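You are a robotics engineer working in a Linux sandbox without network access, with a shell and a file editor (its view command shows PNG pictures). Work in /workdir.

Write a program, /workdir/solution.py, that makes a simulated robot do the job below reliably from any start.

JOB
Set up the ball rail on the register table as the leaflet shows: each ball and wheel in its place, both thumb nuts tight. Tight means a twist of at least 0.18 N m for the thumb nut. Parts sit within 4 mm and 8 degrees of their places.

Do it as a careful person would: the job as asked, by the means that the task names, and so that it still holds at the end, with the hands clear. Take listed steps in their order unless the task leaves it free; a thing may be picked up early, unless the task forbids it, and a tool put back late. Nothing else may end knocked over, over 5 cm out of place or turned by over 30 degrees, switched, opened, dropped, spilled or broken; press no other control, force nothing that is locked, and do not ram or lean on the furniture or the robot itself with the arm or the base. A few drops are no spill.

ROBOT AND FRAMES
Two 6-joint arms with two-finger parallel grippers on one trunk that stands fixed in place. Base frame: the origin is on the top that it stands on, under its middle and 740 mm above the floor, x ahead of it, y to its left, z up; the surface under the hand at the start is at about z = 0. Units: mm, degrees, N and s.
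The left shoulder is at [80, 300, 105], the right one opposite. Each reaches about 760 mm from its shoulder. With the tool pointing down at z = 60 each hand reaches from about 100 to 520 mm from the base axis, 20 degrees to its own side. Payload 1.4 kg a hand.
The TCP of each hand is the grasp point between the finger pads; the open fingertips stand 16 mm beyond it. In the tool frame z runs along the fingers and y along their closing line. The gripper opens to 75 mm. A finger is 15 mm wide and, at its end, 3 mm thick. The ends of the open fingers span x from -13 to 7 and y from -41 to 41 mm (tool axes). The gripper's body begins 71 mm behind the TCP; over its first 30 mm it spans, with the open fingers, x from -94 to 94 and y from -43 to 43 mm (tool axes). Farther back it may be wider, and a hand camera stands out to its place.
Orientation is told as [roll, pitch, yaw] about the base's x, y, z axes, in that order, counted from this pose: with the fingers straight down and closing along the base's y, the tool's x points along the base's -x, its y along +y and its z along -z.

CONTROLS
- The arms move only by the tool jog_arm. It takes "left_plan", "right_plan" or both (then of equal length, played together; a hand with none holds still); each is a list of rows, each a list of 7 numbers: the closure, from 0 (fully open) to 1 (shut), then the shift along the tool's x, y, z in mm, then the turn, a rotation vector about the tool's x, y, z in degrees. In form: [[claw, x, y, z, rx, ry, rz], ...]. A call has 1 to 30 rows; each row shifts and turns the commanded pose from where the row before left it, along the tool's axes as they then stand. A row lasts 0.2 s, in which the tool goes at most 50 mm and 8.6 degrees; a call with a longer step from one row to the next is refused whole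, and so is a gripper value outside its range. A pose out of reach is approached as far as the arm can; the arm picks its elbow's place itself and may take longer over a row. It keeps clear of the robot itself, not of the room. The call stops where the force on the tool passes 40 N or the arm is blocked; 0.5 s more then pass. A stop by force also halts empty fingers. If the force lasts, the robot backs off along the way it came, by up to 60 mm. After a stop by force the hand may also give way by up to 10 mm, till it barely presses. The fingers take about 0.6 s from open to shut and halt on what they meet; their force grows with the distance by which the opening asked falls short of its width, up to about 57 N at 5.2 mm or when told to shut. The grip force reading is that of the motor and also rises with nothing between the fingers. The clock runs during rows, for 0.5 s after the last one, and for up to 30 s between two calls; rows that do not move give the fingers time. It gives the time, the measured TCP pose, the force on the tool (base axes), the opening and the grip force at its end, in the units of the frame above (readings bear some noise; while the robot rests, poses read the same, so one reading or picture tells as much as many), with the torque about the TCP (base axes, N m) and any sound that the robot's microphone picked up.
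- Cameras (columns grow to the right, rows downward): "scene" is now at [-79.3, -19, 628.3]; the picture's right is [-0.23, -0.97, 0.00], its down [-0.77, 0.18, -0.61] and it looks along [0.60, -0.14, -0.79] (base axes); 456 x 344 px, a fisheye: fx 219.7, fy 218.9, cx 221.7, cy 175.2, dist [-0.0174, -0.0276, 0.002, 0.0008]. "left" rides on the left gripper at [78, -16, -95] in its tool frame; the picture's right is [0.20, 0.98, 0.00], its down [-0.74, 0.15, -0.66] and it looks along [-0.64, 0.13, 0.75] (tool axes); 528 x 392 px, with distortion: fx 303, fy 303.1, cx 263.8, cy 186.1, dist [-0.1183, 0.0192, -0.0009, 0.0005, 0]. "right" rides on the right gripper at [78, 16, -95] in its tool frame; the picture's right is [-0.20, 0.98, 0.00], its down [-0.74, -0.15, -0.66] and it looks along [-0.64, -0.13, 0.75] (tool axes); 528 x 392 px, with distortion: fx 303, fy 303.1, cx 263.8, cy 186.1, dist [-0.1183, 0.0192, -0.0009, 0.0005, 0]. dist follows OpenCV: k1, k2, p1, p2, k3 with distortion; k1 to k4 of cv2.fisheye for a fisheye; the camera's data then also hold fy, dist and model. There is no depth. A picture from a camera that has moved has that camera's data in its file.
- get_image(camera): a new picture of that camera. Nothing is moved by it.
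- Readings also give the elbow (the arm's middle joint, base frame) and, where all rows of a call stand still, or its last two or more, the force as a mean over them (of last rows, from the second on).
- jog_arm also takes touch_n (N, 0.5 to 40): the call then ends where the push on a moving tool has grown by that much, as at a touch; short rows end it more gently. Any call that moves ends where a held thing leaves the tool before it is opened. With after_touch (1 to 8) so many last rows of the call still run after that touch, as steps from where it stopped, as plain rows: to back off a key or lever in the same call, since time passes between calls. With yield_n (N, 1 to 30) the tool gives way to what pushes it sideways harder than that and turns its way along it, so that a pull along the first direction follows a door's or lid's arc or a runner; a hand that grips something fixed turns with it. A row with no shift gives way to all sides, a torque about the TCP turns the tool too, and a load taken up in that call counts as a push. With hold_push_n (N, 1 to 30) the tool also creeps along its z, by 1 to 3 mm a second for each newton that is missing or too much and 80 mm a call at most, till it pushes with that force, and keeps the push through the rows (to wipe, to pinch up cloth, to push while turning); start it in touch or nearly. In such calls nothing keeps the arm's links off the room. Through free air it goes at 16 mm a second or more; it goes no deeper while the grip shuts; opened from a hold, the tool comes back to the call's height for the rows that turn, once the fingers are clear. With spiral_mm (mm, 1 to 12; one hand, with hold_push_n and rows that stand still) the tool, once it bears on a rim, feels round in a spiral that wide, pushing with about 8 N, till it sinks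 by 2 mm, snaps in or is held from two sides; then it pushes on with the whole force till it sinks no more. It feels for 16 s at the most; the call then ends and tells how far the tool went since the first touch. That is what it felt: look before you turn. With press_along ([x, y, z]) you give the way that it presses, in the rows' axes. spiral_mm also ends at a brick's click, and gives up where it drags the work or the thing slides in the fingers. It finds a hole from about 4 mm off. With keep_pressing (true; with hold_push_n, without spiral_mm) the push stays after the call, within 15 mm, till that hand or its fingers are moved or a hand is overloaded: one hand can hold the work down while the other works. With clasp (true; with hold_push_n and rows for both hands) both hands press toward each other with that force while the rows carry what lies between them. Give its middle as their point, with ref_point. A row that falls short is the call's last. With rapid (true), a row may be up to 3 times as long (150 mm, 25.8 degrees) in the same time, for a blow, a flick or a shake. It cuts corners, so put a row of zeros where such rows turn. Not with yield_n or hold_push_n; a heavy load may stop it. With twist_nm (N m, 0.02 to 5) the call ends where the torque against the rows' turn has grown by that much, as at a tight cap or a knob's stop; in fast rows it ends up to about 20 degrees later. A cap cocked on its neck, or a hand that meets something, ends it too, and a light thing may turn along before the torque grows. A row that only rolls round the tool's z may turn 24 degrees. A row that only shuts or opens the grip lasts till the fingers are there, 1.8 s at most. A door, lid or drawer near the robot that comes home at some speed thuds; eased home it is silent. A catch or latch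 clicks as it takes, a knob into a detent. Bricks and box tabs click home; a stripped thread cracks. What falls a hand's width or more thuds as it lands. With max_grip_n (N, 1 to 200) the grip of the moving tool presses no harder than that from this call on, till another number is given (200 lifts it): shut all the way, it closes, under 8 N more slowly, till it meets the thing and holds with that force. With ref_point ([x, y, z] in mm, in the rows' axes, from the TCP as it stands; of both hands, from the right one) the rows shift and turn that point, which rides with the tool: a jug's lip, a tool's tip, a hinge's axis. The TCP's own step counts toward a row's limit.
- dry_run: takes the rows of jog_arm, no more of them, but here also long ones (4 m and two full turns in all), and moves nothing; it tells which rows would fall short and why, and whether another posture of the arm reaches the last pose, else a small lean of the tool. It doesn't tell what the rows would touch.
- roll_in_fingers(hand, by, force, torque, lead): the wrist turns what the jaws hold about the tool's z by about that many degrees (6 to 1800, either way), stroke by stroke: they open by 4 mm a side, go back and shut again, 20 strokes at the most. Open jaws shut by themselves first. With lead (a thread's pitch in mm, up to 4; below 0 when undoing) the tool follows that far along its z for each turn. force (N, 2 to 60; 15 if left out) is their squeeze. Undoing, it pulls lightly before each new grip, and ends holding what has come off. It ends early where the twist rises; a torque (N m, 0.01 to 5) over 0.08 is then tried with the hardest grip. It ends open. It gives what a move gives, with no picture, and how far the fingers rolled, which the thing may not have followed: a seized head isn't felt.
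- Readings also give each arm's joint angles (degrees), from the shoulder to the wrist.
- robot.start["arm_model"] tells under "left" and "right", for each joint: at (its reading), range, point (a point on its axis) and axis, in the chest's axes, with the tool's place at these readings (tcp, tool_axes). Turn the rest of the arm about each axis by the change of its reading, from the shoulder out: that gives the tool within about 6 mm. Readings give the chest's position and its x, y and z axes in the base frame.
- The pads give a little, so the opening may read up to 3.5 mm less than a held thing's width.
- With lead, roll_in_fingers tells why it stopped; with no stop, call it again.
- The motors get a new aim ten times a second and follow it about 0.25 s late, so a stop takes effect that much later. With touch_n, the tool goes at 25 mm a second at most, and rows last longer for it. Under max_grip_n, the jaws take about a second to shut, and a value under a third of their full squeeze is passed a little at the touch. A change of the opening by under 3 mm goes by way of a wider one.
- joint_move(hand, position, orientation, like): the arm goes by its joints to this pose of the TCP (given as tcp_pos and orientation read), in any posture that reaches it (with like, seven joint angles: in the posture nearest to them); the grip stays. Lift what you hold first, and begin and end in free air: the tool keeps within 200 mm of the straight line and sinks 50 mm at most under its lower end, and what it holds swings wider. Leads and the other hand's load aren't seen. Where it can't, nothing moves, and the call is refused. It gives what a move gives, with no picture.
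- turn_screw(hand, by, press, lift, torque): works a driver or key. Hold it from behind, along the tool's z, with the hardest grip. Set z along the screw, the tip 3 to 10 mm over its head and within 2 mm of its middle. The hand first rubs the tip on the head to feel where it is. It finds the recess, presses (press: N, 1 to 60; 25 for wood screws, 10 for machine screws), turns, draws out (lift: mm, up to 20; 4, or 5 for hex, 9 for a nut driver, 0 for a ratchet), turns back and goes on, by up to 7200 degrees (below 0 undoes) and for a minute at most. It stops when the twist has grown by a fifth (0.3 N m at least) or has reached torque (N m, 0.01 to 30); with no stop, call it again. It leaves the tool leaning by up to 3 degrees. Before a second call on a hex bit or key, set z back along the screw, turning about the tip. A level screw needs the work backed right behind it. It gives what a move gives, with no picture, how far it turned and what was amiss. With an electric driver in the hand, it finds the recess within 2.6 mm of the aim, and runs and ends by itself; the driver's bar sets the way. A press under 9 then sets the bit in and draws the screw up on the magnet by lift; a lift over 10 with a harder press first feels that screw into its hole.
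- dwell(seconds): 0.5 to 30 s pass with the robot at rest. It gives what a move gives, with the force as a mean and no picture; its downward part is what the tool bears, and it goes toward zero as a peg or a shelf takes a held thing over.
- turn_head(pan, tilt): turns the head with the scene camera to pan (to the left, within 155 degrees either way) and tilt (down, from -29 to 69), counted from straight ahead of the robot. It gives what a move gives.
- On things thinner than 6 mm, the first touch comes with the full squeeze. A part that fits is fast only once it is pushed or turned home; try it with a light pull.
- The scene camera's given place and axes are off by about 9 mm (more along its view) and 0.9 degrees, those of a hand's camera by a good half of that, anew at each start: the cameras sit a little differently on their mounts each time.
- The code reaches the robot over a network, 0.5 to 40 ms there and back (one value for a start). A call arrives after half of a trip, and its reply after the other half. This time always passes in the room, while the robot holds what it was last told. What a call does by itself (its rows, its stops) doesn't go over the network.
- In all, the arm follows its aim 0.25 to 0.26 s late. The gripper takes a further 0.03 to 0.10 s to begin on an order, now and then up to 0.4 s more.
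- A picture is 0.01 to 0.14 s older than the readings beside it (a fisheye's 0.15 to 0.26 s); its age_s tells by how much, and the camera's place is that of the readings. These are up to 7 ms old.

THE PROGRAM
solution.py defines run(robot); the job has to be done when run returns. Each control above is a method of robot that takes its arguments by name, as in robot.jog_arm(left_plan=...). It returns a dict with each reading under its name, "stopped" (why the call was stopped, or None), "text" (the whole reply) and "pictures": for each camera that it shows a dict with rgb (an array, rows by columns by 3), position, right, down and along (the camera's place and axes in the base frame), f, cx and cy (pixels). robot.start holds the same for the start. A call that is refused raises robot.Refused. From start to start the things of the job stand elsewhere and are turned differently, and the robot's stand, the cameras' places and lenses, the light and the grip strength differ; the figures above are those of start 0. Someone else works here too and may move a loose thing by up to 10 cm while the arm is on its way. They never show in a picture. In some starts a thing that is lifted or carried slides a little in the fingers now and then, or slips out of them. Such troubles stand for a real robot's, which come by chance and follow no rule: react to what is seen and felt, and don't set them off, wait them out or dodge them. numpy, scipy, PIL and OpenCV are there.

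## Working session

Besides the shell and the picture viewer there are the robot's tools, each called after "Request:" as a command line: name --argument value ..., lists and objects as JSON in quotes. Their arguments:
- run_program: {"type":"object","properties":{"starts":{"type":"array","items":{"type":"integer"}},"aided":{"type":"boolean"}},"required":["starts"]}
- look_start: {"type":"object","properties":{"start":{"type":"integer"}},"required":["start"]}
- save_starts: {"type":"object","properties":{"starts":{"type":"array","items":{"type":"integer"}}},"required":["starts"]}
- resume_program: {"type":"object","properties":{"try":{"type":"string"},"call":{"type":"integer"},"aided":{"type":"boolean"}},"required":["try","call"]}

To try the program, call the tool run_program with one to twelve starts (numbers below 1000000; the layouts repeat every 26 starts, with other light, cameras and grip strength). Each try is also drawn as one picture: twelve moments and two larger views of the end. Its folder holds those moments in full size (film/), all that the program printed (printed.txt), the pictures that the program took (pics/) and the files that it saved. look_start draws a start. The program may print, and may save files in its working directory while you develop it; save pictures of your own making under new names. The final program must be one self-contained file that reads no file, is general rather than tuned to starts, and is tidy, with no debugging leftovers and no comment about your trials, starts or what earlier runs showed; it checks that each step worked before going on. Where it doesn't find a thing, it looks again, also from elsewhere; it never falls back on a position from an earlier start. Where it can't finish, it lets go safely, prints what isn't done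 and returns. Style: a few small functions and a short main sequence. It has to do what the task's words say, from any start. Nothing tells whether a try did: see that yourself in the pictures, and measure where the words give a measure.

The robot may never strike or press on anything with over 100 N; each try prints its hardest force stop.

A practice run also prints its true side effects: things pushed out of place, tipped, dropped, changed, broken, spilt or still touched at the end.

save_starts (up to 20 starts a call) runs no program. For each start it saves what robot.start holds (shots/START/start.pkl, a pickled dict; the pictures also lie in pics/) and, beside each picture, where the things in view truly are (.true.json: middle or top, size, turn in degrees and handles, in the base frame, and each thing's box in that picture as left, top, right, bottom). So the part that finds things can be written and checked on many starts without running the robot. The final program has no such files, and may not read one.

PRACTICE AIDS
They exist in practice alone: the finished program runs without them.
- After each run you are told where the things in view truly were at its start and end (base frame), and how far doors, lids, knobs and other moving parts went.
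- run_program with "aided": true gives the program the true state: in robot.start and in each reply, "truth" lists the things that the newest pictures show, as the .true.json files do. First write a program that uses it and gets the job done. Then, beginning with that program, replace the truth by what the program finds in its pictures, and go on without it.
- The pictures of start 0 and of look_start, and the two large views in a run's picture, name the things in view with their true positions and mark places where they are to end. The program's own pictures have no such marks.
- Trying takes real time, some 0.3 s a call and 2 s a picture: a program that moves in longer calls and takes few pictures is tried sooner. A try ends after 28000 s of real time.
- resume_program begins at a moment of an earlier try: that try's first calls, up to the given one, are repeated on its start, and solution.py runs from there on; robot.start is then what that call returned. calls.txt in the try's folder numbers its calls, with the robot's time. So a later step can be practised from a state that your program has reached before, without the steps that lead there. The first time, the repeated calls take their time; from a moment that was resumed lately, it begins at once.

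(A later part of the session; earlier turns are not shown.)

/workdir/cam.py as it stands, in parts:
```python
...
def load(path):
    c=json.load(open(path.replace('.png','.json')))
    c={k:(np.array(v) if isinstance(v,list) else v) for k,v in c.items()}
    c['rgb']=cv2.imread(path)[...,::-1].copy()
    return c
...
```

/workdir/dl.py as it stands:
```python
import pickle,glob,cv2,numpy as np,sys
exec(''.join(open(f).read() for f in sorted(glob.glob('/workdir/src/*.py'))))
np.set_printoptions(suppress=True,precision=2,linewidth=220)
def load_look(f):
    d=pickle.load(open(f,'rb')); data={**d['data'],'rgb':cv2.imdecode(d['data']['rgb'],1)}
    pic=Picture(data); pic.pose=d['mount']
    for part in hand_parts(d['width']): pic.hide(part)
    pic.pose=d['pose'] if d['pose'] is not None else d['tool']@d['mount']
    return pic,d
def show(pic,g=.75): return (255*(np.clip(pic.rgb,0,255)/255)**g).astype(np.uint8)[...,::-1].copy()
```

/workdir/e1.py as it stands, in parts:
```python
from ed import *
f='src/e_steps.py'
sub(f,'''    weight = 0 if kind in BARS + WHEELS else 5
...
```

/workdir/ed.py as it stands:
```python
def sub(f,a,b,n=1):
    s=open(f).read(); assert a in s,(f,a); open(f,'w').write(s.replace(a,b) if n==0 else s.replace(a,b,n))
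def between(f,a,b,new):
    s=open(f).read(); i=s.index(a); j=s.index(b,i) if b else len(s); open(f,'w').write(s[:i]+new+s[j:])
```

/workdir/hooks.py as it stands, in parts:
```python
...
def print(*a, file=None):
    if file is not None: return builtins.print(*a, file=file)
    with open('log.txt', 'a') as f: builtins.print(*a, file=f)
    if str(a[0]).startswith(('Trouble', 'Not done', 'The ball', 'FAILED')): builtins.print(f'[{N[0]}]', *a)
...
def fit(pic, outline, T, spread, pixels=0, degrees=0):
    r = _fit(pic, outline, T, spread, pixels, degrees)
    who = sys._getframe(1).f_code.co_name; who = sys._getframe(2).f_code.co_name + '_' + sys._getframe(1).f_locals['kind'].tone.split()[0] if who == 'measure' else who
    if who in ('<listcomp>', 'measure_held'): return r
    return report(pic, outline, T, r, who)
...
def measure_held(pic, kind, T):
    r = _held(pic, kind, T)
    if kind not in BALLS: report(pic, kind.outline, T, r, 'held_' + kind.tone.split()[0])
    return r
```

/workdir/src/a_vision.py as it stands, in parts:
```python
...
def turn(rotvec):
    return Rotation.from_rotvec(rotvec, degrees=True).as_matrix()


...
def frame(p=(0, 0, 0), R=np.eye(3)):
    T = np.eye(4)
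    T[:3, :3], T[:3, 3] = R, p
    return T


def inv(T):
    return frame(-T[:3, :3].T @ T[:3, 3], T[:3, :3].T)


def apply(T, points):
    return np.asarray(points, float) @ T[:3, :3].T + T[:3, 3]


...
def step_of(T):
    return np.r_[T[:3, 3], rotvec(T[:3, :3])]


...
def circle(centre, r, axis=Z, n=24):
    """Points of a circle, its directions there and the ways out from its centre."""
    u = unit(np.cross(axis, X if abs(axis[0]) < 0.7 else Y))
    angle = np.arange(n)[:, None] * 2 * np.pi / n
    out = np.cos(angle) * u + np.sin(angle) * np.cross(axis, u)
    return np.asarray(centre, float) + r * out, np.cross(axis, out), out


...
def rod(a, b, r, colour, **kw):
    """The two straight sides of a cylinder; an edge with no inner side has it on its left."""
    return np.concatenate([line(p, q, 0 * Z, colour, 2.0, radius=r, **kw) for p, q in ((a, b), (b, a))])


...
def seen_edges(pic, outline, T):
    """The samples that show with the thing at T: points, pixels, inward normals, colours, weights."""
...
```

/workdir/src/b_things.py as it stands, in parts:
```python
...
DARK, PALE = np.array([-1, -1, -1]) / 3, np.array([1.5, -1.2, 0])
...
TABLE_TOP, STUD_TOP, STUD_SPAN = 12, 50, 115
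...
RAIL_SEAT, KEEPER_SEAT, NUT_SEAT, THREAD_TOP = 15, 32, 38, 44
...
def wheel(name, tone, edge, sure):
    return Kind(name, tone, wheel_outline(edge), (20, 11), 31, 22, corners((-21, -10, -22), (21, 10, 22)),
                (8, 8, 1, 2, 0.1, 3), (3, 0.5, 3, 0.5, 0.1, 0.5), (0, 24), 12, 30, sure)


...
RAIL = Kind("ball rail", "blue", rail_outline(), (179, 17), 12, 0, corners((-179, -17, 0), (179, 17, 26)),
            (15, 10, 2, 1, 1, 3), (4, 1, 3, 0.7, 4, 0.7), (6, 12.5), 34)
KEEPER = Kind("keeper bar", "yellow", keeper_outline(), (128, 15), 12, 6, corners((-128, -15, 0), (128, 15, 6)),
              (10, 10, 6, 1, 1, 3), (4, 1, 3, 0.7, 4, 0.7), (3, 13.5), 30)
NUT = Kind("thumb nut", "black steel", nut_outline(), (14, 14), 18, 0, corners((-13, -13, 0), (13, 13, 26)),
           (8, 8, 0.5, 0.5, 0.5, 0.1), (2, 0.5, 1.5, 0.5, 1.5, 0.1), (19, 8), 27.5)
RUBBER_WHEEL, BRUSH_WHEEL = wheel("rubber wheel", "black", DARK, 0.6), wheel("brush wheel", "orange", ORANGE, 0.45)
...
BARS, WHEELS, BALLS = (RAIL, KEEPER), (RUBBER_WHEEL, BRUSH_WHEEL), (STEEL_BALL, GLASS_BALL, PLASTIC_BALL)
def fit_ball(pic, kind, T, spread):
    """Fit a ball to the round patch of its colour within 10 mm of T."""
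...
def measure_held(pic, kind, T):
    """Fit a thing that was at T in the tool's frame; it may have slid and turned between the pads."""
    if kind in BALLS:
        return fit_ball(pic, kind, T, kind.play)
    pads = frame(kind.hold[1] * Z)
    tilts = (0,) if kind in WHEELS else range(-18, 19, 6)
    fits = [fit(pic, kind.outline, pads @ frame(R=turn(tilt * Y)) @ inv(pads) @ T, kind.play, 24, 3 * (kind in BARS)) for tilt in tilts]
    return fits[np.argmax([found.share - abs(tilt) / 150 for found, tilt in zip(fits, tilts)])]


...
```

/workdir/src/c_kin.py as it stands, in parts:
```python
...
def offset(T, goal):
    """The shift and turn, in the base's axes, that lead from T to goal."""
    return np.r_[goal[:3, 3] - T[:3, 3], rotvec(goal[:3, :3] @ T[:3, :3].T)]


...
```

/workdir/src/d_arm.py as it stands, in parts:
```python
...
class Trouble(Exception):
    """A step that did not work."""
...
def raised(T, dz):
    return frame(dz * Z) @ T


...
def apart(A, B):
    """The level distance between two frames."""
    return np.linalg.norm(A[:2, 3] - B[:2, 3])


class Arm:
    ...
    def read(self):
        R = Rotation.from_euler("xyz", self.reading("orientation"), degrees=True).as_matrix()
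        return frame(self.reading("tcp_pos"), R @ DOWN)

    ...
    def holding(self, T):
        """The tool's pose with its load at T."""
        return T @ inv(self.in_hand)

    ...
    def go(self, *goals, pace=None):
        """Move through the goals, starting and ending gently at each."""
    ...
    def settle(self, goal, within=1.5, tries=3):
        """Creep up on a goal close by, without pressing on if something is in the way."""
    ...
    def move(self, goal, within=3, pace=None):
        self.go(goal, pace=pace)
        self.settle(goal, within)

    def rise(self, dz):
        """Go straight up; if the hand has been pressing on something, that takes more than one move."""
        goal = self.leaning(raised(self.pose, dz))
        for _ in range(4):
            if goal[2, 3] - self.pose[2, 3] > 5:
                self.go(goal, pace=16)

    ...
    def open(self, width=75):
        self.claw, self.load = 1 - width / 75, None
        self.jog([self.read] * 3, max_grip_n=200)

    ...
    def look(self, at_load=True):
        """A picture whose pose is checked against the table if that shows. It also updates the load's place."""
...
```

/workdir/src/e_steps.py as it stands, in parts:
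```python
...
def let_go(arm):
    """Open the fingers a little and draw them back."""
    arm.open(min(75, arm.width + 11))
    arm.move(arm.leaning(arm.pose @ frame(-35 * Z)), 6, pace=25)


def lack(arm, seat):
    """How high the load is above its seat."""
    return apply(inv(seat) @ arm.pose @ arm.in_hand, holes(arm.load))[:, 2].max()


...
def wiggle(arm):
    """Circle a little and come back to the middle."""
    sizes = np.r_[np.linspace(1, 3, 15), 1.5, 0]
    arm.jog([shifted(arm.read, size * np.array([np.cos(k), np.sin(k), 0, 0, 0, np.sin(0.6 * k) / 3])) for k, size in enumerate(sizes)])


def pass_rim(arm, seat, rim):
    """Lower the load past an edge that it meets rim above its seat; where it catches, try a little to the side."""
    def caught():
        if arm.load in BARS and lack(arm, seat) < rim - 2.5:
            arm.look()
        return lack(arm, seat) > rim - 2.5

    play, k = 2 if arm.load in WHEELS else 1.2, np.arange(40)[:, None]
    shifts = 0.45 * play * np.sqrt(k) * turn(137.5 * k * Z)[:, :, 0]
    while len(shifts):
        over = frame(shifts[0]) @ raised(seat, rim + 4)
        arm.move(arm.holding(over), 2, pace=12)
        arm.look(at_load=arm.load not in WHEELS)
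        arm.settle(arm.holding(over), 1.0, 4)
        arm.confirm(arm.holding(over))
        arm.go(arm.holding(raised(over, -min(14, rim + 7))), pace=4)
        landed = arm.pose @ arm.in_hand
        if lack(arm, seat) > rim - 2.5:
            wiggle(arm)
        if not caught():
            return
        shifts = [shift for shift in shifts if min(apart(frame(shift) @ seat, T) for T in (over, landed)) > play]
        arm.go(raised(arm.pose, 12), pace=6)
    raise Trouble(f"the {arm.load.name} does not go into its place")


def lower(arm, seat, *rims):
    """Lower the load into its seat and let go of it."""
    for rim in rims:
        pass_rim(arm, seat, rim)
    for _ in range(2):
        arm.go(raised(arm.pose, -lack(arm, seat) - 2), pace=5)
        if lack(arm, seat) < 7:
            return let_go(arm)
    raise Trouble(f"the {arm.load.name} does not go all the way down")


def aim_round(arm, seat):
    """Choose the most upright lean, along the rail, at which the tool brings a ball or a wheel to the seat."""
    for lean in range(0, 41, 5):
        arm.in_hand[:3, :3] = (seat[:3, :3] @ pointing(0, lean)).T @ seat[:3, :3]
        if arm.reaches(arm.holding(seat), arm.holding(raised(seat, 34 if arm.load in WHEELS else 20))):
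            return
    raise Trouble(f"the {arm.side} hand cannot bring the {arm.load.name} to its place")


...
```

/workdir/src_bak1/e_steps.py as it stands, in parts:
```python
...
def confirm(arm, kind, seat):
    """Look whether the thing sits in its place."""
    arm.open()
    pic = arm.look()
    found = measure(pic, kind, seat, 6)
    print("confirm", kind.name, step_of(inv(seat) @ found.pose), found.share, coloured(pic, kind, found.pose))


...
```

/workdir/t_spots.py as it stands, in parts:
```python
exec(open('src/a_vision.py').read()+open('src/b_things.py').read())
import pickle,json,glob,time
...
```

View /workdir/v/a.png

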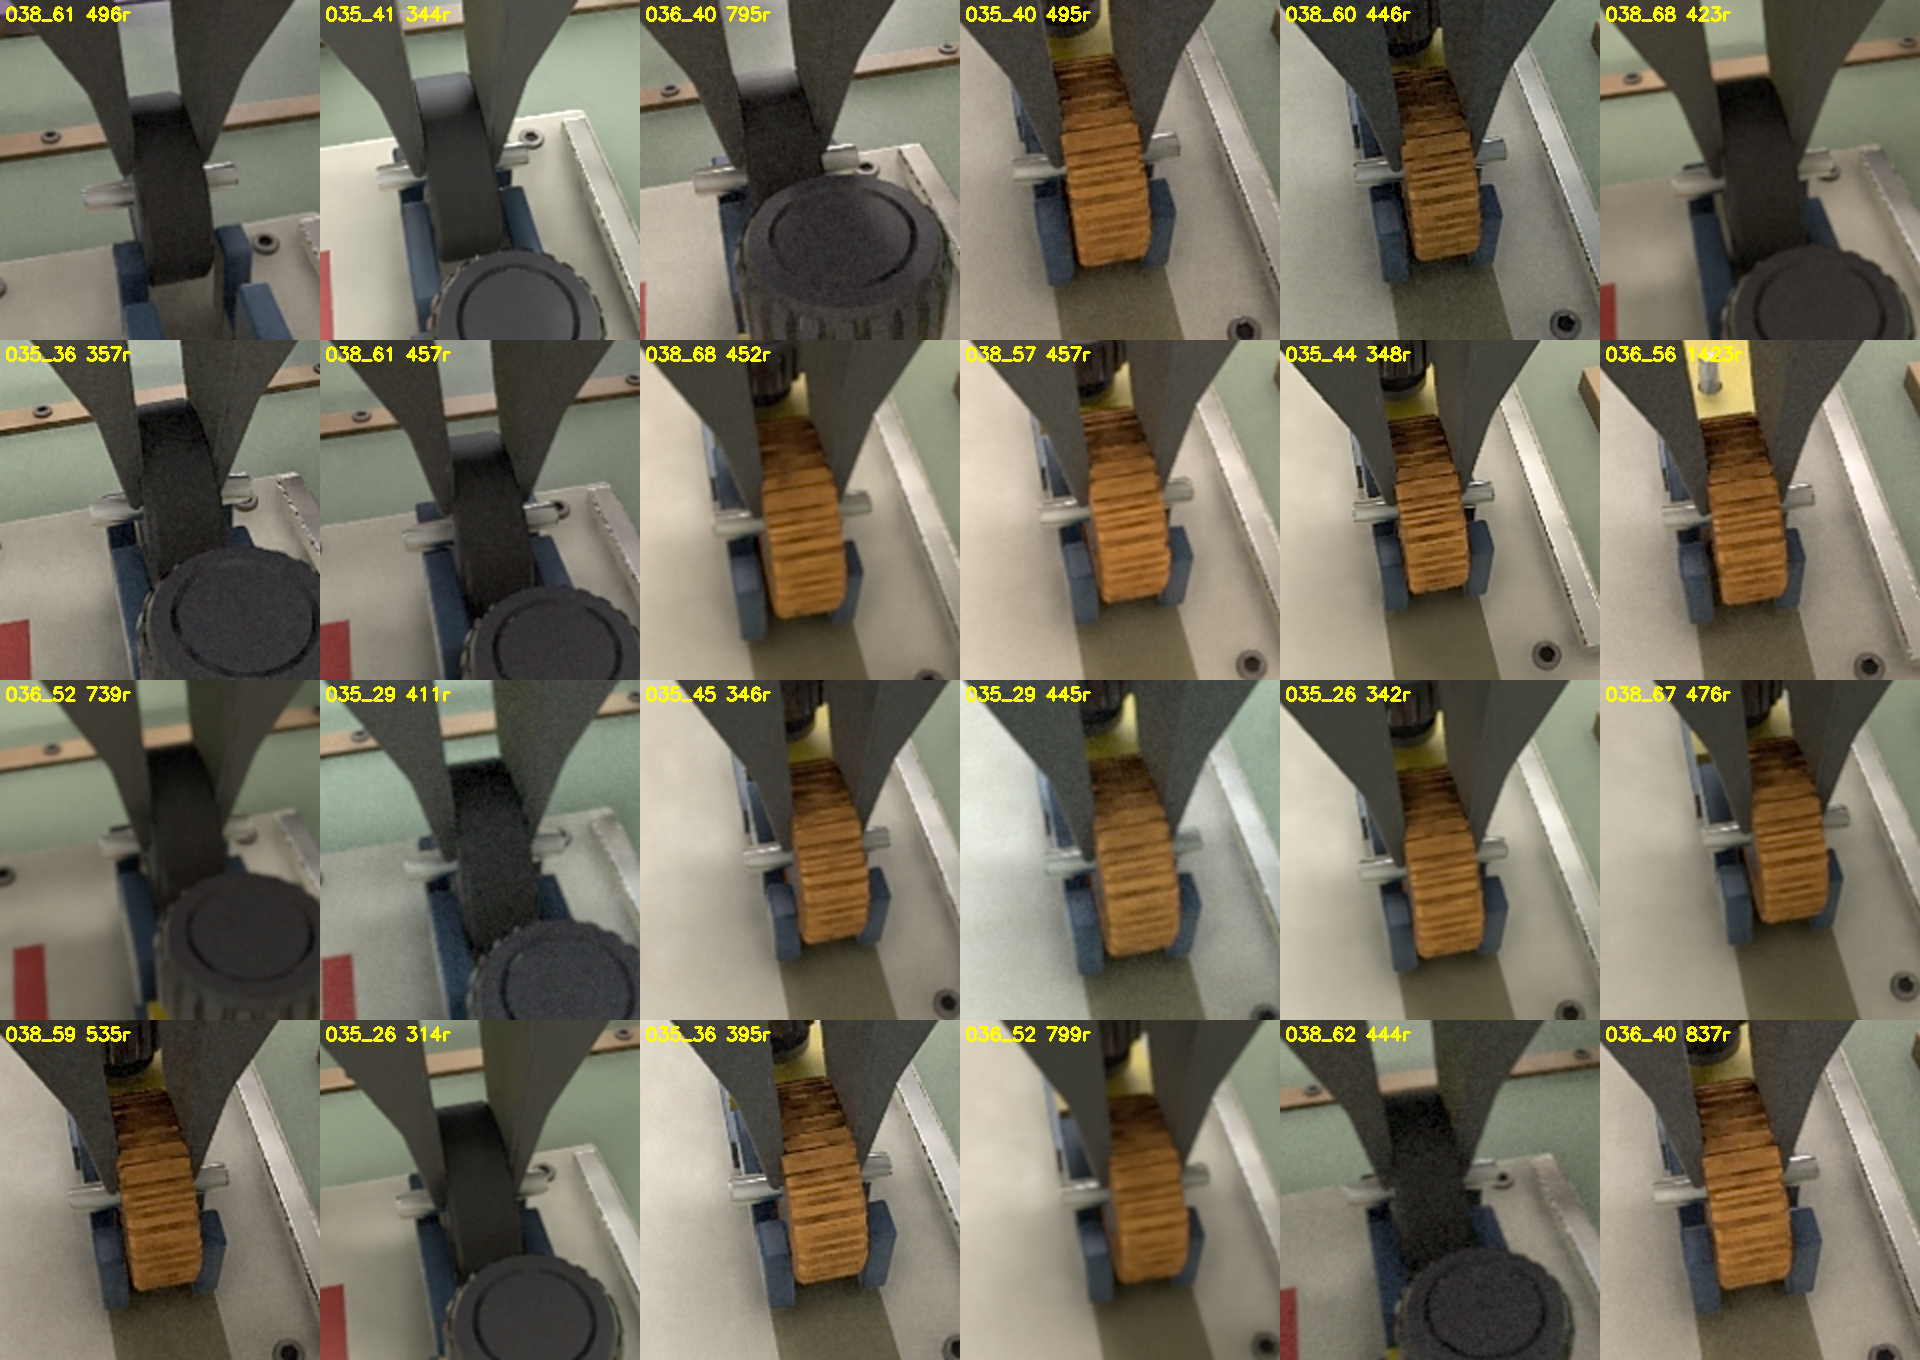

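```bash
cd /workdir && cat > t22.py <<'EOF'
from dl import *
L=pickle.load(open('wheel_looks.pkl','rb'))
kinds={k.name:k for k in WHEELS}
def run(f,play,hide,pixels,dz=0):
    pic,d=load_look(f); kind=kinds[d['load']]
    if hide:
        for s in (1,-1): pic.hide(apply(d['table']@frame((0,s*STUD_SPAN,NUT_SEAT)),circle((0,0,26),14,n=8)[0].tolist()+circle((0,0,12),14,n=8)[0].tolist()),2)
    pic.pose=d['mount']
    T=d['in_hand']@frame(dz*Z)
    r=fit(pic,kind.outline,T,play,pixels,0)
    return r.share,step_of(inv(d['in_hand'])@r.pose)[:3]
import itertools
for play,hide,pixels,dz in [((3,.5,3,.5,.1,.5),0,24,0),((.5,.5,5,.5,.1,.5),0,24,0),((.5,.5,5,.5,.1,.5),1,24,0),((.5,.5,5,.5,.1,.5),1,24,6),((.5,.5,5,.5,.1,.5),0,24,6)]:
    print(play,hide,pixels,dz)
    for name in kinds:
        for lo,hi in ((0,20),(20,45)):
            R=[(o[0],*run(o[0],play,hide,pixels,dz)) for o in L if o[1]==name and lo<=o[4]<hi and o[3]=='pass_rim']
            ok=[r for r in R if '_start61' not in r[0]]
            e=np.array([r[2] for r in ok]); s=np.array([r[1] for r in ok])
            print('  ',name,lo,len(ok),'share min %.2f med %.2f'%(s.min(),np.median(s)),'mean',e.mean(0),'max',abs(e).max(0),'n>2:',(abs(e).max(1)>2).sum(),'| 61:',np.array([r[2][[0,2]] for r in R if '_start61' in r[0]]).round(1).tolist()[:3])
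EOF
python3 t22.py
```

```text
(3, 0.5, 3, 0.5, 0.1, 0.5) 0 24 0
   rubber wheel 0 26 share min 0.24 med 0.36 mean [-0.19 -0.09  2.23] max [ 5.97  0.56 10.76] n>2: 10 | 61: [[2.0, -1.1], [2.7, 1.6], [1.9, 1.1]]
   rubber wheel 20 26 share min 0.59 med 0.73 mean [ 0.04 -0.04  0.14] max [3.14 0.66 4.77] n>2: 2 | 61: [[-0.1, 0.1]]
   brush wheel 0 25 share min 0.60 med 0.68 mean [-0.35 -0.16  0.54] max [1.06 0.44 2.38] n>2: 1 | 61: []
   brush wheel 20 27 share min 0.72 med 0.81 mean [-0.45  0.    0.9 ] max [0.98 0.2  1.88] n>2: 0 | 61: []
(0.5, 0.5, 5, 0.5, 0.1, 0.5) 0 24 0
   rubber wheel 0 26 share min 0.23 med 0.32 mean [ 0.02 -0.02  2.81] max [ 0.16  0.29 12.8 ] n>2: 8 | 61: [[0.1, 0.1], [0.2, 3.2], [0.1, 2.2]]
   rubber wheel 20 26 share min 0.47 med 0.70 mean [ 0.01 -0.03  0.2 ] max [0.15 0.14 2.61] n>2: 1 | 61: [[-0.0, 0.1]]
   brush wheel 0 25 share min 0.60 med 0.67 mean [-0.09 -0.24  0.03] max [0.17 0.37 1.  ] n>2: 0 | 61: []
   brush wheel 20 27 share min 0.69 med 0.79 mean [-0.18 -0.08  0.4 ] max [0.33 0.25 0.82] n>2: 0 | 61: []
(0.5, 0.5, 5, 0.5, 0.1, 0.5) 1 24 0
   rubber wheel 0 26 share min 0.00 med 0.50 mean [-0.01 -0.05  0.08] max [0.12 0.37 3.08] n>2: 2 | 61: [[-0.1, -5.6], [-0.1, -5.6], [-0.0, -5.6]]
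   rubber wheel 20 26 share min 0.47 med 0.70 mean [ 0.   -0.03  0.21] max [0.15 0.14 2.61] n>2: 1 | 61: [[-0.0, 0.1]]
   brush wheel 0 25 share min 0.60 med 0.67 mean [-0.09 -0.24  0.03] max [0.17 0.37 1.  ] n>2: 0 | 61: []
   brush wheel 20 27 share min 0.83 med 0.87 mean [-0.05 -0.13 -0.01] max [0.14 0.34 0.28] n>2: 0 | 61: []
(0.5, 0.5, 5, 0.5, 0.1, 0.5) 1 24 6
   rubber wheel 0 26 share min 0.00 med 0.50 mean [-0.04 -0.04  0.9 ] max [0.16 0.36 9.47] n>2: 5 | 61: [[-0.1, -5.6], [-0.1, -5.6], [-0.1, -5.6]]
   rubber wheel 20 26 share min 0.46 med 0.68 mean [-0.04 -0.03  0.19] max [0.19 0.2  2.69] n>2: 1 | 61: [[-0.0, 0.1]]
   brush wheel 0 25 share min 0.59 med 0.67 mean [-0.2  -0.21  0.32] max [0.31 0.35 0.68] n>2: 0 | 61: []
   brush wheel 20 27 share min 0.83 med 0.87 mean [-0.16 -0.09  0.27] max [0.24 0.3  0.57] n>2: 0 | 61: []
(0.5, 0.5, 5, 0.5, 0.1, 0.5) 0 24 6
   rubber wheel 0 26 share min 0.27 med 0.32 mean [-0.03 -0.05  3.7 ] max [ 0.14  0.46 15.33] n>2: 10 | 61: [[-0.1, -5.6], [0.1, 3.3], [0.1, 2.3]]
   rubber wheel 20 26 share min 0.46 med 0.68 mean [-0.04 -0.03  0.19] max [0.19 0.2  2.69] n>2: 1 | 61: [[-0.0, 0.1]]
   brush wheel 0 25 share min 0.59 med 0.67 mean [-0.2  -0.21  0.32] max [0.31 0.35 0.68] n>2: 0 | 61: []
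   brush wheel 20 27 share min 0.72 med 0.79 mean [-0.25 -0.05  0.6 ] max [0.4  0.24 0.94] n>2: 0 | 61: []
```

```bash
cd /workdir && cat > t23.py <<'EOF'
from dl import *
import os
if not os.path.exists('held_looks.pkl'):
    out=[]
    for r in sorted(glob.glob('runs/03[3-8]_*')):
        for f in sorted(glob.glob(r+'/look*.pkl')):
            d=pickle.load(open(f,'rb'))
            if d['load'] and d['pose'] is not None: out.append((f,d['load'],d['side'],d['who']))
    pickle.dump(out,open('held_looks.pkl','wb'))
L=pickle.load(open('held_looks.pkl','rb'))
kinds={k.name:k for k in (NUT,RAIL,KEEPER)}
rng=np.random.default_rng(1)
for name,kind in kinds.items():
    S=[o for o in L if o[1]==name and o[3]=='pass_rim']
    S=[S[i] for i in rng.permutation(len(S))[:24 if kind is NUT else 10]]
    for dz in (0,5.6,9):
        E=[]
        for o in S:
            pic,d=load_look(o[0]); pic.pose=d['mount']
            r=measure_held(pic,kind,d['in_hand']@frame(dz*Z))
            E.append([r.share,*step_of(inv(d['in_hand'])@r.pose)])
        E=np.array(E)
        print(name,dz,'share min %.2f'%E[:,0].min(),'mean',E[:,1:].mean(0),'max',abs(E[:,1:]).max(0))
EOF
time python3 t23.py; grep -h 'held_black n=154' runs/038*/log.txt | sed 's/.*share//; s/step//; s/[][]//g' | awk '{n++; for(i=2;i<=7;i++){s[i]+=$i*$i; if($i*$i>m[i])m[i]=$i*$i}} END{for(i=2;i<=7;i++)printf "%.2f/%.2f ",sqrt(s[i]/n),sqrt(m[i]); print n}'
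```

```text
thumb nut 0 share min 0.49 mean [-0.04 -0.01  0.06 -0.01 -0.03  0.  ] max [0.16 0.06 0.25 0.12 0.3  0.  ]
thumb nut 5.6 share min 0.29 mean [-0.79 -0.05  1.13 -0.01 -0.54 -0.  ] max [1.86 0.54 2.75 0.12 6.25 0.01]
thumb nut 9 share min 0.25 mean [-2.72 -0.06  4.26  0.03 -3.43 -0.  ] max [ 6.95  0.87  6.65  0.26 13.19  0.06]
ball rail 0 share min 0.60 mean [-0.01  0.02  0.01  0.14  0.   -0.  ] max [0.03 0.05 0.04 0.31 0.03 0.01]
ball rail 5.6 share min 0.60 mean [-0.04  0.03  0.06  0.15  0.02 -0.  ] max [0.07 0.05 0.1  0.3  0.05 0.01]
ball rail 9 share min 0.60 mean [-0.05  0.04  0.08  0.16  0.03 -0.  ] max [0.08 0.06 0.14 0.31 0.07 0.02]
keeper bar 0 share min 0.91 mean [ 0.   -0.01  0.   -0.11  0.    0.  ] max [0.01 0.01 0.03 0.25 0.01 0.  ]
keeper bar 5.6 share min 0.91 mean [-0.02 -0.01  0.03 -0.12  0.01  0.  ] max [0.04 0.02 0.07 0.25 0.02 0.  ]
keeper bar 9 share min 0.91 mean [-0.03 -0.01  0.04 -0.12  0.01  0.  ] max [0.05 0.02 0.07 0.25 0.02 0.  ]
0.56/1.53 0.12/0.34 0.72/1.87 0.07/0.16 0.33/0.83 0.00/0.00 37
real	0m58.631s
user	0m57.396s
sys	0m1.306s
```

```bash
cd /workdir && for d in runs/0[2-3]*_start*; do [ -f $d/log.txt ] || continue; n=$(grep -cE 'held_|ball look' $d/log.txt); x=$(grep -E 'fit held_|ball look' $d/log.txt | sed 's/step/ /; s/\[ */[/2; s/[][]/ /g' | awk '{k=($2=="fit")?9:8; if($k<-2.8) printf "%s:%s:%s ", $1,$3,$k}'); t=$(grep -c 'not where it was in' $d/log.txt); [ -n "$x" -o $t -gt 0 ] && echo "$d n=$n lost=$t $x" | cut -c1-220; done; ls -d runs/0[2-3]*_start* | sed 's/.*start//' | sort -nu | tr '\n' ' '; grep -m2 'ball look\|ball measure_held' runs/038_start61/log.txt
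```

```text
runs/029_start29 n=21 lost=0 40:held_blue:-8.62 68:held_blue:-3.15 
runs/029_start30 n=20 lost=0 333:held_black:-4.3 
runs/035_start29 n=22 lost=0 35:held_blue:-3.33 
runs/038_start61 n=24 lost=1 34:held_blue:-4.92 502:held_black:-8.06 
0 2 3 4 5 6 7 8 9 10 11 12 13 14 15 16 17 18 19 26 27 28 29 30 31 32 33 34 35 36 37 38 39 40 41 42 43 44 45 52 53 54 55 56 57 58 59 60 61 62 63 64 65 66 67 68 69    [62] ball measure_held_steel share 0.45 step [-1.39  0.21  0.11]
   [89] ball measure_held_steel share 0.46 step [ 1.29  0.74 -1.5 ]
```

```bash
cd /workdir && python3 - <<'EOF'
import glob,re,numpy as np
for d in sorted(glob.glob('runs/0[1-3]*_start*')):
    try: t=open(d+'/log.txt').read()
    except: continue
    out=[];n=0
    for m in re.finditer(r'\[(\d+)\] (?:fit|ball) (?:held_|measure_held_)(\w+) .*?share (\S+) step \[(.*?)\]',t):
        v=np.array(m[4].split(),float); n+=1
        if np.linalg.norm(v[:3])>(3 if len(v)>3 else 4) or (len(v)>3 and abs(v[4])>3): out.append(f'{m[1]}:{m[2]}:{m[3]}:{v[[0,2]+([4] if len(v)>3 else [])].round(1).tolist()}')
    if out: print(d[5:],n,' '.join(out)[:230])
EOF
grep -n "left the tool" runs/0[2-3]*/log.txt | wc -l; sed -n 1,60p x7.py
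```

```text
029_start29 21 37:blue:0.59:[2.1, -2.3, -14.9] 40:blue:0.53:[1.1, -8.6, -12.0] 66:blue:0.59:[2.4, -1.8, -15.1] 68:blue:0.52:[1.4, -3.2, -8.4] 92:blue:0.53:[-1.1, 2.4, 6.5] 99:blue:0.59:[-0.8, 1.7, 5.8] 106:blue:0.61:[-1.1, 2.6, 6.3] 113:blue:0.6
029_start30 20 333:black:0.89:[-1.0, -4.3, 0.0]
029_start36 32 534:black:0.98:[5.4, -1.1, -0.0]
035_start29 22 35:blue:0.66:[-0.9, -3.3, -0.2]
035_start36 23 347:black:0.89:[-3.0, 3.0, 0.0]
038_start61 24 34:blue:0.65:[-0.1, -4.9, -0.5] 214:yellow:0.29:[-10.5, 1.5, 14.3] 502:black:0.91:[-0.4, -8.1, 0.0]
32
STEPS[:] = [s for s in STEPS if s[1] is not tighten_nut]
_jog = Arm.jog
DROPS = {}
def jog(self, way, **options):
    who = [sys._getframe(i).f_code.co_name for i in range(1, 6)]
    if self.load and self.load in DROPS and not options and ('travel' in who or 'carry' in who or 'rise' in who):
        if DROPS[self.load] < len(way):
            k = DROPS.pop(self.load); _jog(self, way[:k + 1])
            builtins.print(f'[{N[0]}] DROP', self.load.name, (self.pose @ self.in_hand)[:3, 3].round())
            c = 1 - (self.load.width + 8) / 75
            self.cell.call('jog_arm', **{self.side + '_plan': [[c, 0, 0, 0, 0, 0, 0]] * 4 + [[1, 0, 0, 0, 0, 0, 0]] * 3})
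            raise Trouble('injected: the held thing left the tool')
        DROPS[self.load] -= len(way)
    return _jog(self, way, **options)
Arm.jog = jog
def run(robot):
    rng = np.random.default_rng(int(abs(robot.start['left_tcp_pos'][2] * 1000 + robot.start['right_tcp_pos'][2] * 10)))
    for kind in (BARS[rng.integers(2)], BALLS[rng.integers(3)], NUT, WHEELS[rng.integers(2)]): DROPS[kind] = int(rng.integers(1, 10))
    cell = Cell(robot)
    for step in STEPS:
        if not attempt(cell, *step[1:]):
            builtins.print('FAILED', step[0])
            if step[1] is lay_bar: break
    attempt(cell, clear_hands); cell.overview()
```

```bash
cd /workdir && cat ed.py && python3 - <<'EOF'
from ed import *
sub('src/b_things.py','''    """Fit a thing that was at T in the tool's frame; it may have slid and turned between the pads."""
    if kind in BALLS:
        return fit_ball(pic, kind, T, kind.play)
''','''    """Fit a thing that was at T in the tool's frame; it may have slid down and turned between the pads."""
    if kind in BALLS:
        return fit_ball(pic, kind, T, kind.play)
    slid = fit(pic, kind.outline, T, (0.3, 0.5, 6, 0.1, 0.1, 0.1), 24)
    if slid.share > 0.4 and (inv(T) @ slid.pose)[2, 3] < -3.5:
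        T = slid.pose
''')
EOF
cat > t22.py <<'EOF'
from dl import *
L=pickle.load(open('wheel_looks.pkl','rb'))
kinds={k.name:k for k in WHEELS}
def run(f,dz=0):
    pic,d=load_look(f); kind=kinds[d['load']]
    for s in (1,-1): pic.hide(apply(d['table']@frame((0,s*STUD_SPAN,NUT_SEAT)),NUT.box),0)
    pic.pose=d['mount']
    r=measure_held(pic,kind,d['in_hand']@frame(dz*Z))
    return r.share,step_of(inv(d['in_hand'])@r.pose)[:3]
for dz in (0,5.6,9):
    print(dz)
    for name in kinds:
        for lo,hi in ((0,20),(20,45),(45,200)):
            R=[(o[0],*run(o[0],dz)) for o in L if o[1]==name and lo<=o[4]<hi]
            ok=[r for r in R if '_start61' not in r[0]]
            e=np.array([r[2] for r in ok]); s=np.array([r[1] for r in ok])
            print('  ',name,lo,len(ok),'share min %.2f med %.2f'%(s.min(),np.median(s)),'mean',e.mean(0),'max',abs(e).max(0),[(r[0][5:].replace('start','').replace('/look',' ')[:-4],round(r[1],2),r[2][[0,2]].round(1).tolist()) for r in ok if abs(r[2]).max()>2 or r[1]<.3][:5],'| 61:',np.array([r[2][[0,2]] for r in R if '_start61' in r[0]]).round(1).tolist()[:2])
EOF
python3 t22.py | sed 's/np.float64//g'; python3 t23.py | grep nut
```

```text
def sub(f,a,b,n=1):
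    s=open(f).read(); assert a in s,(f,a); open(f,'w').write(s.replace(a,b) if n==0 else s.replace(a,b,n))
def between(f,a,b,new):
    s=open(f).read(); i=s.index(a); j=s.index(b,i) if b else len(s); open(f,'w').write(s[:i]+new+s[j:])
0
   rubber wheel 0 26 share min 0.00 med 0.51 mean [-0.44 -0.09  1.31] max [ 3.92  0.53 10.77] [('035_26 314', (0.42), [-1.1, 10.8]), ('035_29 411', (0.43), [-2.0, 1.6]), ('035_40 468', 0.0, [0.0, 0.0]), ('036_40 795', 0.0, [0.0, 0.0]), ('036_52 739', (0.24), [3.1, 7.7])] | 61: [[-0.1, -5.6], [-0.0, -5.6]]
   rubber wheel 20 26 share min 0.59 med 0.73 mean [ 0.07 -0.05  0.12] max [3.14 0.66 4.77] [('035_41 339', (0.73), [-2.5, 4.8]), ('036_40 791', (0.74), [3.1, -3.4])] | 61: [[-0.1, 0.1]]
   rubber wheel 45 27 share min 0.72 med 0.93 mean [-0.25  0.04  0.33] max [3.5  0.76 4.99] [('035_40 459', (0.72), [-3.5, 5.0]), ('036_55 370', (0.87), [-2.9, 3.5])] | 61: [[0.0, -0.0], [0.2, -0.2]]
   brush wheel 0 25 share min 0.62 med 0.82 mean [-0.41 -0.14  0.7 ] max [0.67 0.29 1.24] [] | 61: []
   brush wheel 20 27 share min 0.83 med 0.87 mean [-0.22 -0.07  0.36] max [0.6  0.19 1.  ] [] | 61: []
   brush wheel 45 26 share min 0.52 med 0.69 mean [-0.01 -0.01  0.02] max [0.22 0.09 0.51] [] | 61: []
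5.6
   rubber wheel 0 26 share min 0.00 med 0.53 mean [-0.57 -0.09  1.5 ] max [5.2  0.44 9.49] [('035_26 314', (0.53), [-3.5, 2.8]), ('035_29 411', (0.51), [-3.9, 3.2]), ('035_40 468', 0.0, [-0.0, 5.6]), ('036_40 795', 0.0, [0.0, 5.6]), ('036_52 739', (0.21), [5.2, 6.9])] | 61: [[-0.1, -5.6], [-0.1, -5.6]]
   rubber wheel 20 26 share min 0.60 med 0.74 mean [ 0.11 -0.09  0.02] max [3.19 0.7  5.3 ] [('035_40 462', (0.77), [2.7, -3.9]), ('035_41 339', (0.6), [-2.9, 5.3]), ('036_40 791', (0.75), [3.2, -3.4])] | 61: [[-0.0, 0.1]]
   rubber wheel 45 27 share min 0.76 med 0.93 mean [-0.26  0.04  0.35] max [4.04 0.87 5.69] [('035_40 459', (0.82), [-4.0, 5.7]), ('036_55 370', (0.86), [-2.8, 3.4])] | 61: [[0.0, -0.0], [0.2, -0.3]]
   brush wheel 0 25 share min 0.65 med 0.81 mean [-0.13 -0.29  0.1 ] max [0.25 0.46 1.2 ] [] | 61: []
   brush wheel 20 27 share min 0.83 med 0.87 mean [-0.08 -0.14  0.05] max [0.21 0.4  0.25] [] | 61: []
   brush wheel 45 26 share min 0.52 med 0.69 mean [-0.01 -0.01  0.03] max [0.19 0.11 0.44] [] | 61: []
9
   rubber wheel 0 26 share min 0.00 med 0.54 mean [-0.67 -0.1   2.52] max [ 4.72  0.45 17.93] [('035_26 314', (0.53), [-4.4, 3.5]), ('035_29 411', (0.53), [-4.7, 3.8]), ('035_40 468', 0.0, [-0.0, 9.0]), ('036_40 795', (0.44), [3.3, 17.9]), ('036_52 739', (0.48), [0.1, 9.5])] | 61: [[0.9, -0.4], [-2.6, -3.7]]
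   rubber wheel 20 26 share min 0.60 med 0.74 mean [ 0.02 -0.06  0.15] max [3.2  0.7  4.97] [('035_41 339', (0.74), [-2.6, 5.0]), ('036_40 791', (0.75), [3.2, -3.4])] | 61: [[-0.0, 0.1]]
   rubber wheel 45 27 share min 0.76 med 0.93 mean [-0.26  0.04  0.34] max [3.89 0.84 5.51] [('035_40 459', (0.8), [-3.9, 5.5]), ('036_55 370', (0.86), [-2.8, 3.4])] | 61: [[0.0, -0.0], [0.2, -0.3]]
   brush wheel 0 25 share min 0.63 med 0.81 mean [-0.16 -0.28  0.16] max [0.32 0.45 1.16] [] | 61: []
   brush wheel 20 27 share min 0.82 med 0.87 mean [-0.1  -0.14  0.1 ] max [0.21 0.39 0.37] [] | 61: []
   brush wheel 45 26 share min 0.52 med 0.69 mean [-0.03 -0.    0.06] max [0.21 0.11 0.52] [] | 61: []
thumb nut 0 share min 0.49 mean [-0.04 -0.01  0.06 -0.01 -0.03  0.  ] max [0.16 0.06 0.25 0.12 0.3  0.  ]
thumb nut 5.6 share min 0.49 mean [-0.05 -0.01  0.07 -0.01 -0.03  0.  ] max [0.17 0.07 0.27 0.14 0.27 0.  ]
thumb nut 9 share min 0.48 mean [-0.05 -0.01  0.07 -0.01 -0.03  0.  ] max [0.18 0.07 0.29 0.14 0.27 0.  ]
```

```bash
cd /workdir && cat > t24.py <<'EOF'
from dl import *
ims=[]
for f in ['029_start36/look534','035_start36/look347','035_start40/look459','036_start55/look370','035_start41/look339','036_start40/look791','029_start30/look333','038_start67/look'+sys.argv[1]]:
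    pic,d=load_look('runs/'+f+'.pkl'); pic.pose=d['mount']; kind=RUBBER_WHEEL
    r=measure_held(pic,kind,d['in_hand'])
    im=cv2.resize(show(pic,.6),None,fx=4,fy=4,interpolation=cv2.INTER_CUBIC)
    for T,c in ((d['in_hand'],(0,255,0)),(r.pose,(0,0,255))):
        o=np.concatenate([kind.outline,rod((0,-20,0),(0,20,0),2.5,DARK)])
        for q in seen_edges(pic,o,T)[1]: cv2.circle(im,tuple(int(v) for v in np.round((q+.5)*4-.5)),2,c,-1)
    im=np.ascontiguousarray(im[::-1,::-1][640:1320,800:1280]); cv2.putText(im,f,(5,20),0,.6,(0,255,255),2); cv2.putText(im,str(inv(d['in_hand'])[:3,3].round(1))+str(inv(r.pose)[:3,3].round(1)),(5,45),0,.5,(0,255,255),1); ims.append(im)
cv2.imwrite('v/a.png',np.vstack([np.hstack(ims[:4]),np.hstack(ims[4:])]))
EOF
n=$(grep 'held_black n=74' runs/038_start67/log.txt | head -1 | sed 's/^ *\[//; s/\].*//'); python3 t24.py $n;  grep -h 'held_black n=74' runs/03*/log.txt | sed 's/.*share//; s/step//; s/[][]//g' | awk '{printf "(%s %s %s) ",$1,$2,$4}'
```

```text
(0.95 -0.09 0.48) (0.92 -2.11 0.69) (0.89 -2.97 2.97) (0.91 -1.6 1.11) (0.94 -1.49 0.89) (0.85 -0.1 0.13) (0.92 0.66 0.95) (0.93 0.26 1.02) (0.95 -0.94 0.71) (0.93 -1.17 0.61) (0.95 -0.25 0.45) (0.74 -1.74 0.54) (0.95 -0.26 -1.19) (0.86 -1.28 1.05) (0.95 -1.19 1.62) (0.94 -0.73 0.55) (0.89 -1.33 1.45) (0.97 -0.74 0.34) (0.97 0.08 0.54) (0.95 -0.33 0.56) (0.95 -0.52 0.44) (0.91 -0.43 -8.06) (0.96 -0.62 0.23) (0.91 -1.61 1.51) (0.91 0.55 -1.57) (0.89 -1.76 0.32) (0.93 0.17 0.39) (0.96 -0.35 0.52) (0.90 -2. 1.09) 
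```

View /workdir/v/a.png

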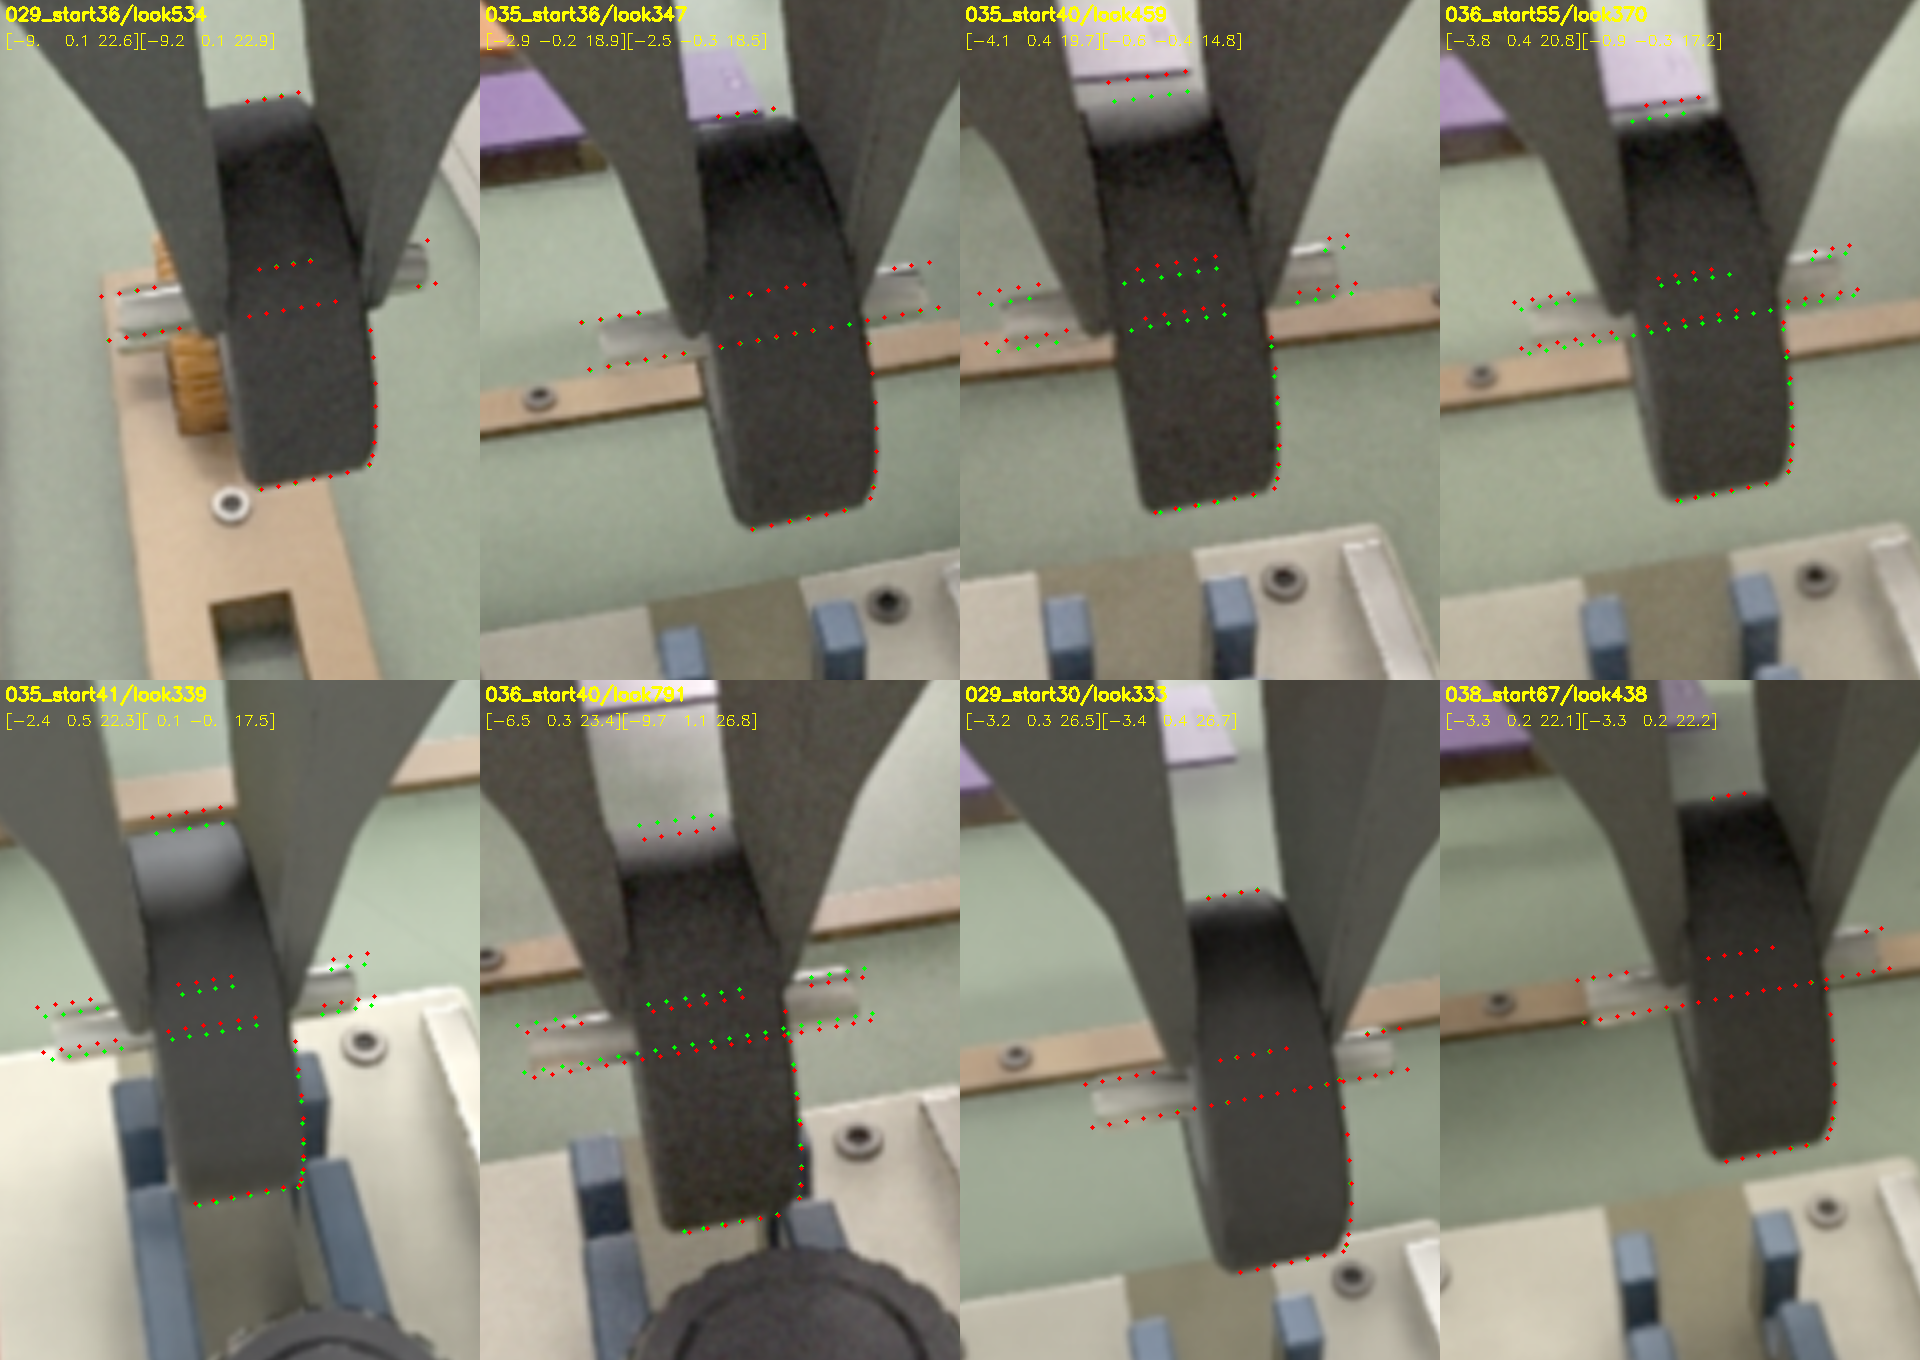

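```bash
cd /workdir && python3 - <<'EOF'
from ed import *
sub('src/b_things.py','(3, 0.5, 3, 0.5, 0.1, 0.5), (0, 24)','(0.5, 0.5, 0.5, 0.5, 0.1, 0.5), (0, 24)')
between('src/e_steps.py','def pass_rim(','def aim_round(','''def pass_rim(arm, seat, rim):
    """Lower the load past an edge that it meets rim above its seat; if it catches, gives where it came down."""
    over = raised(seat, rim + 4)
    arm.move(arm.holding(over), 2, pace=12)
    arm.look(at_load=arm.load not in WHEELS)
    arm.settle(arm.holding(over), 1.0, 4)
    arm.confirm(arm.holding(over))
    arm.go(arm.holding(raised(over, -min(14, rim + 7))), pace=4)
    landed = arm.pose @ arm.in_hand
    if lack(arm, seat) > rim - 2.5:
        wiggle(arm)
    if arm.load not in WHEELS:
        arm.look()
    return landed if lack(arm, seat) > rim - 2.5 else None


def thread_in(arm, seat, rims):
    """Get the load past these edges; where it catches, lift it, see if it has slid, or else try a little to the side."""
    play, k = 2 if arm.load in WHEELS else 1.2, np.arange(40)[:, None]
    aims = [frame(shift) @ seat for shift in 0.45 * play * np.sqrt(k) * turn(137.5 * k * Z)[:, :, 0]]
    for _ in range(len(aims)):
        before = arm.in_hand
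        landed = next((T for rim in rims if (T := pass_rim(arm, aims[0], rim)) is not None), None)
        if landed is None:
            return
        arm.rise(rims[0] + 14 - lack(arm, seat))
        if arm.load in WHEELS:
            arm.look()
        if np.linalg.norm(offset(before, arm.in_hand)[:3]) < 3:
            aims = [aim for aim in aims if min(apart(aim, T) for T in (aims[0], landed)) > play]
        if not aims:
            break
    raise Trouble(f"the {arm.load.name} does not go into its place")


def lower(arm, seat, *rims):
    """Lower the load into its seat and let go of it."""
    thread_in(arm, seat, rims)
    for _ in range(2):
        arm.go(raised(arm.pose, -lack(arm, seat) - 2), pace=5)
        if lack(arm, seat) < 7:
            return let_go(arm)
    raise Trouble(f"the {arm.load.name} does not go all the way down")


''')
EOF
sed -i 's/for dz in (0,5.6,9)/for dz in (0,5.6)/; s/^    for s in (1,-1): pic.hide.*$//; s/((0,20),(20,45),(45,200))/((20,45),(45,200))/' t22.py; python3 t22.py | sed 's/np.float64//g'
```

```text
0
   rubber wheel 20 26 share min 0.50 med 0.71 mean [ 0.02 -0.05  0.03] max [0.11 0.18 0.14] [] | 61: [[0.0, 0.1]]
   rubber wheel 45 27 share min 0.73 med 0.93 mean [ 0.01 -0.02 -0.  ] max [0.08 0.06 0.09] [] | 61: [[0.0, -0.0], [0.1, -0.1]]
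   brush wheel 20 27 share min 0.68 med 0.76 mean [-0.05 -0.12  0.05] max [0.12 0.34 0.17] [] | 61: []
   brush wheel 45 26 share min 0.52 med 0.68 mean [-0.   -0.01 -0.  ] max [0.05 0.07 0.05] [] | 61: []
5.6
   rubber wheel 20 26 share min 0.17 med 0.70 mean [-0.01 -0.06  0.24] max [0.36 0.58 5.58] [('035_40 462', (0.57), [-0.0, -2.0]), ('035_41 339', (0.17), [0.0, 5.6])] | 61: [[-0.0, 0.1]]
   rubber wheel 45 27 share min 0.27 med 0.93 mean [-0.   -0.01  0.22] max [0.16 0.17 5.63] [('035_40 459', (0.27), [0.1, 5.6])] | 61: [[0.0, -0.0], [0.1, -0.2]]
   brush wheel 20 27 share min 0.69 med 0.78 mean [-0.16 -0.1   0.32] max [0.33 0.32 0.74] [] | 61: []
   brush wheel 45 26 share min 0.52 med 0.68 mean [-0.03 -0.    0.06] max [0.1  0.11 0.3 ] [] | 61: []
```

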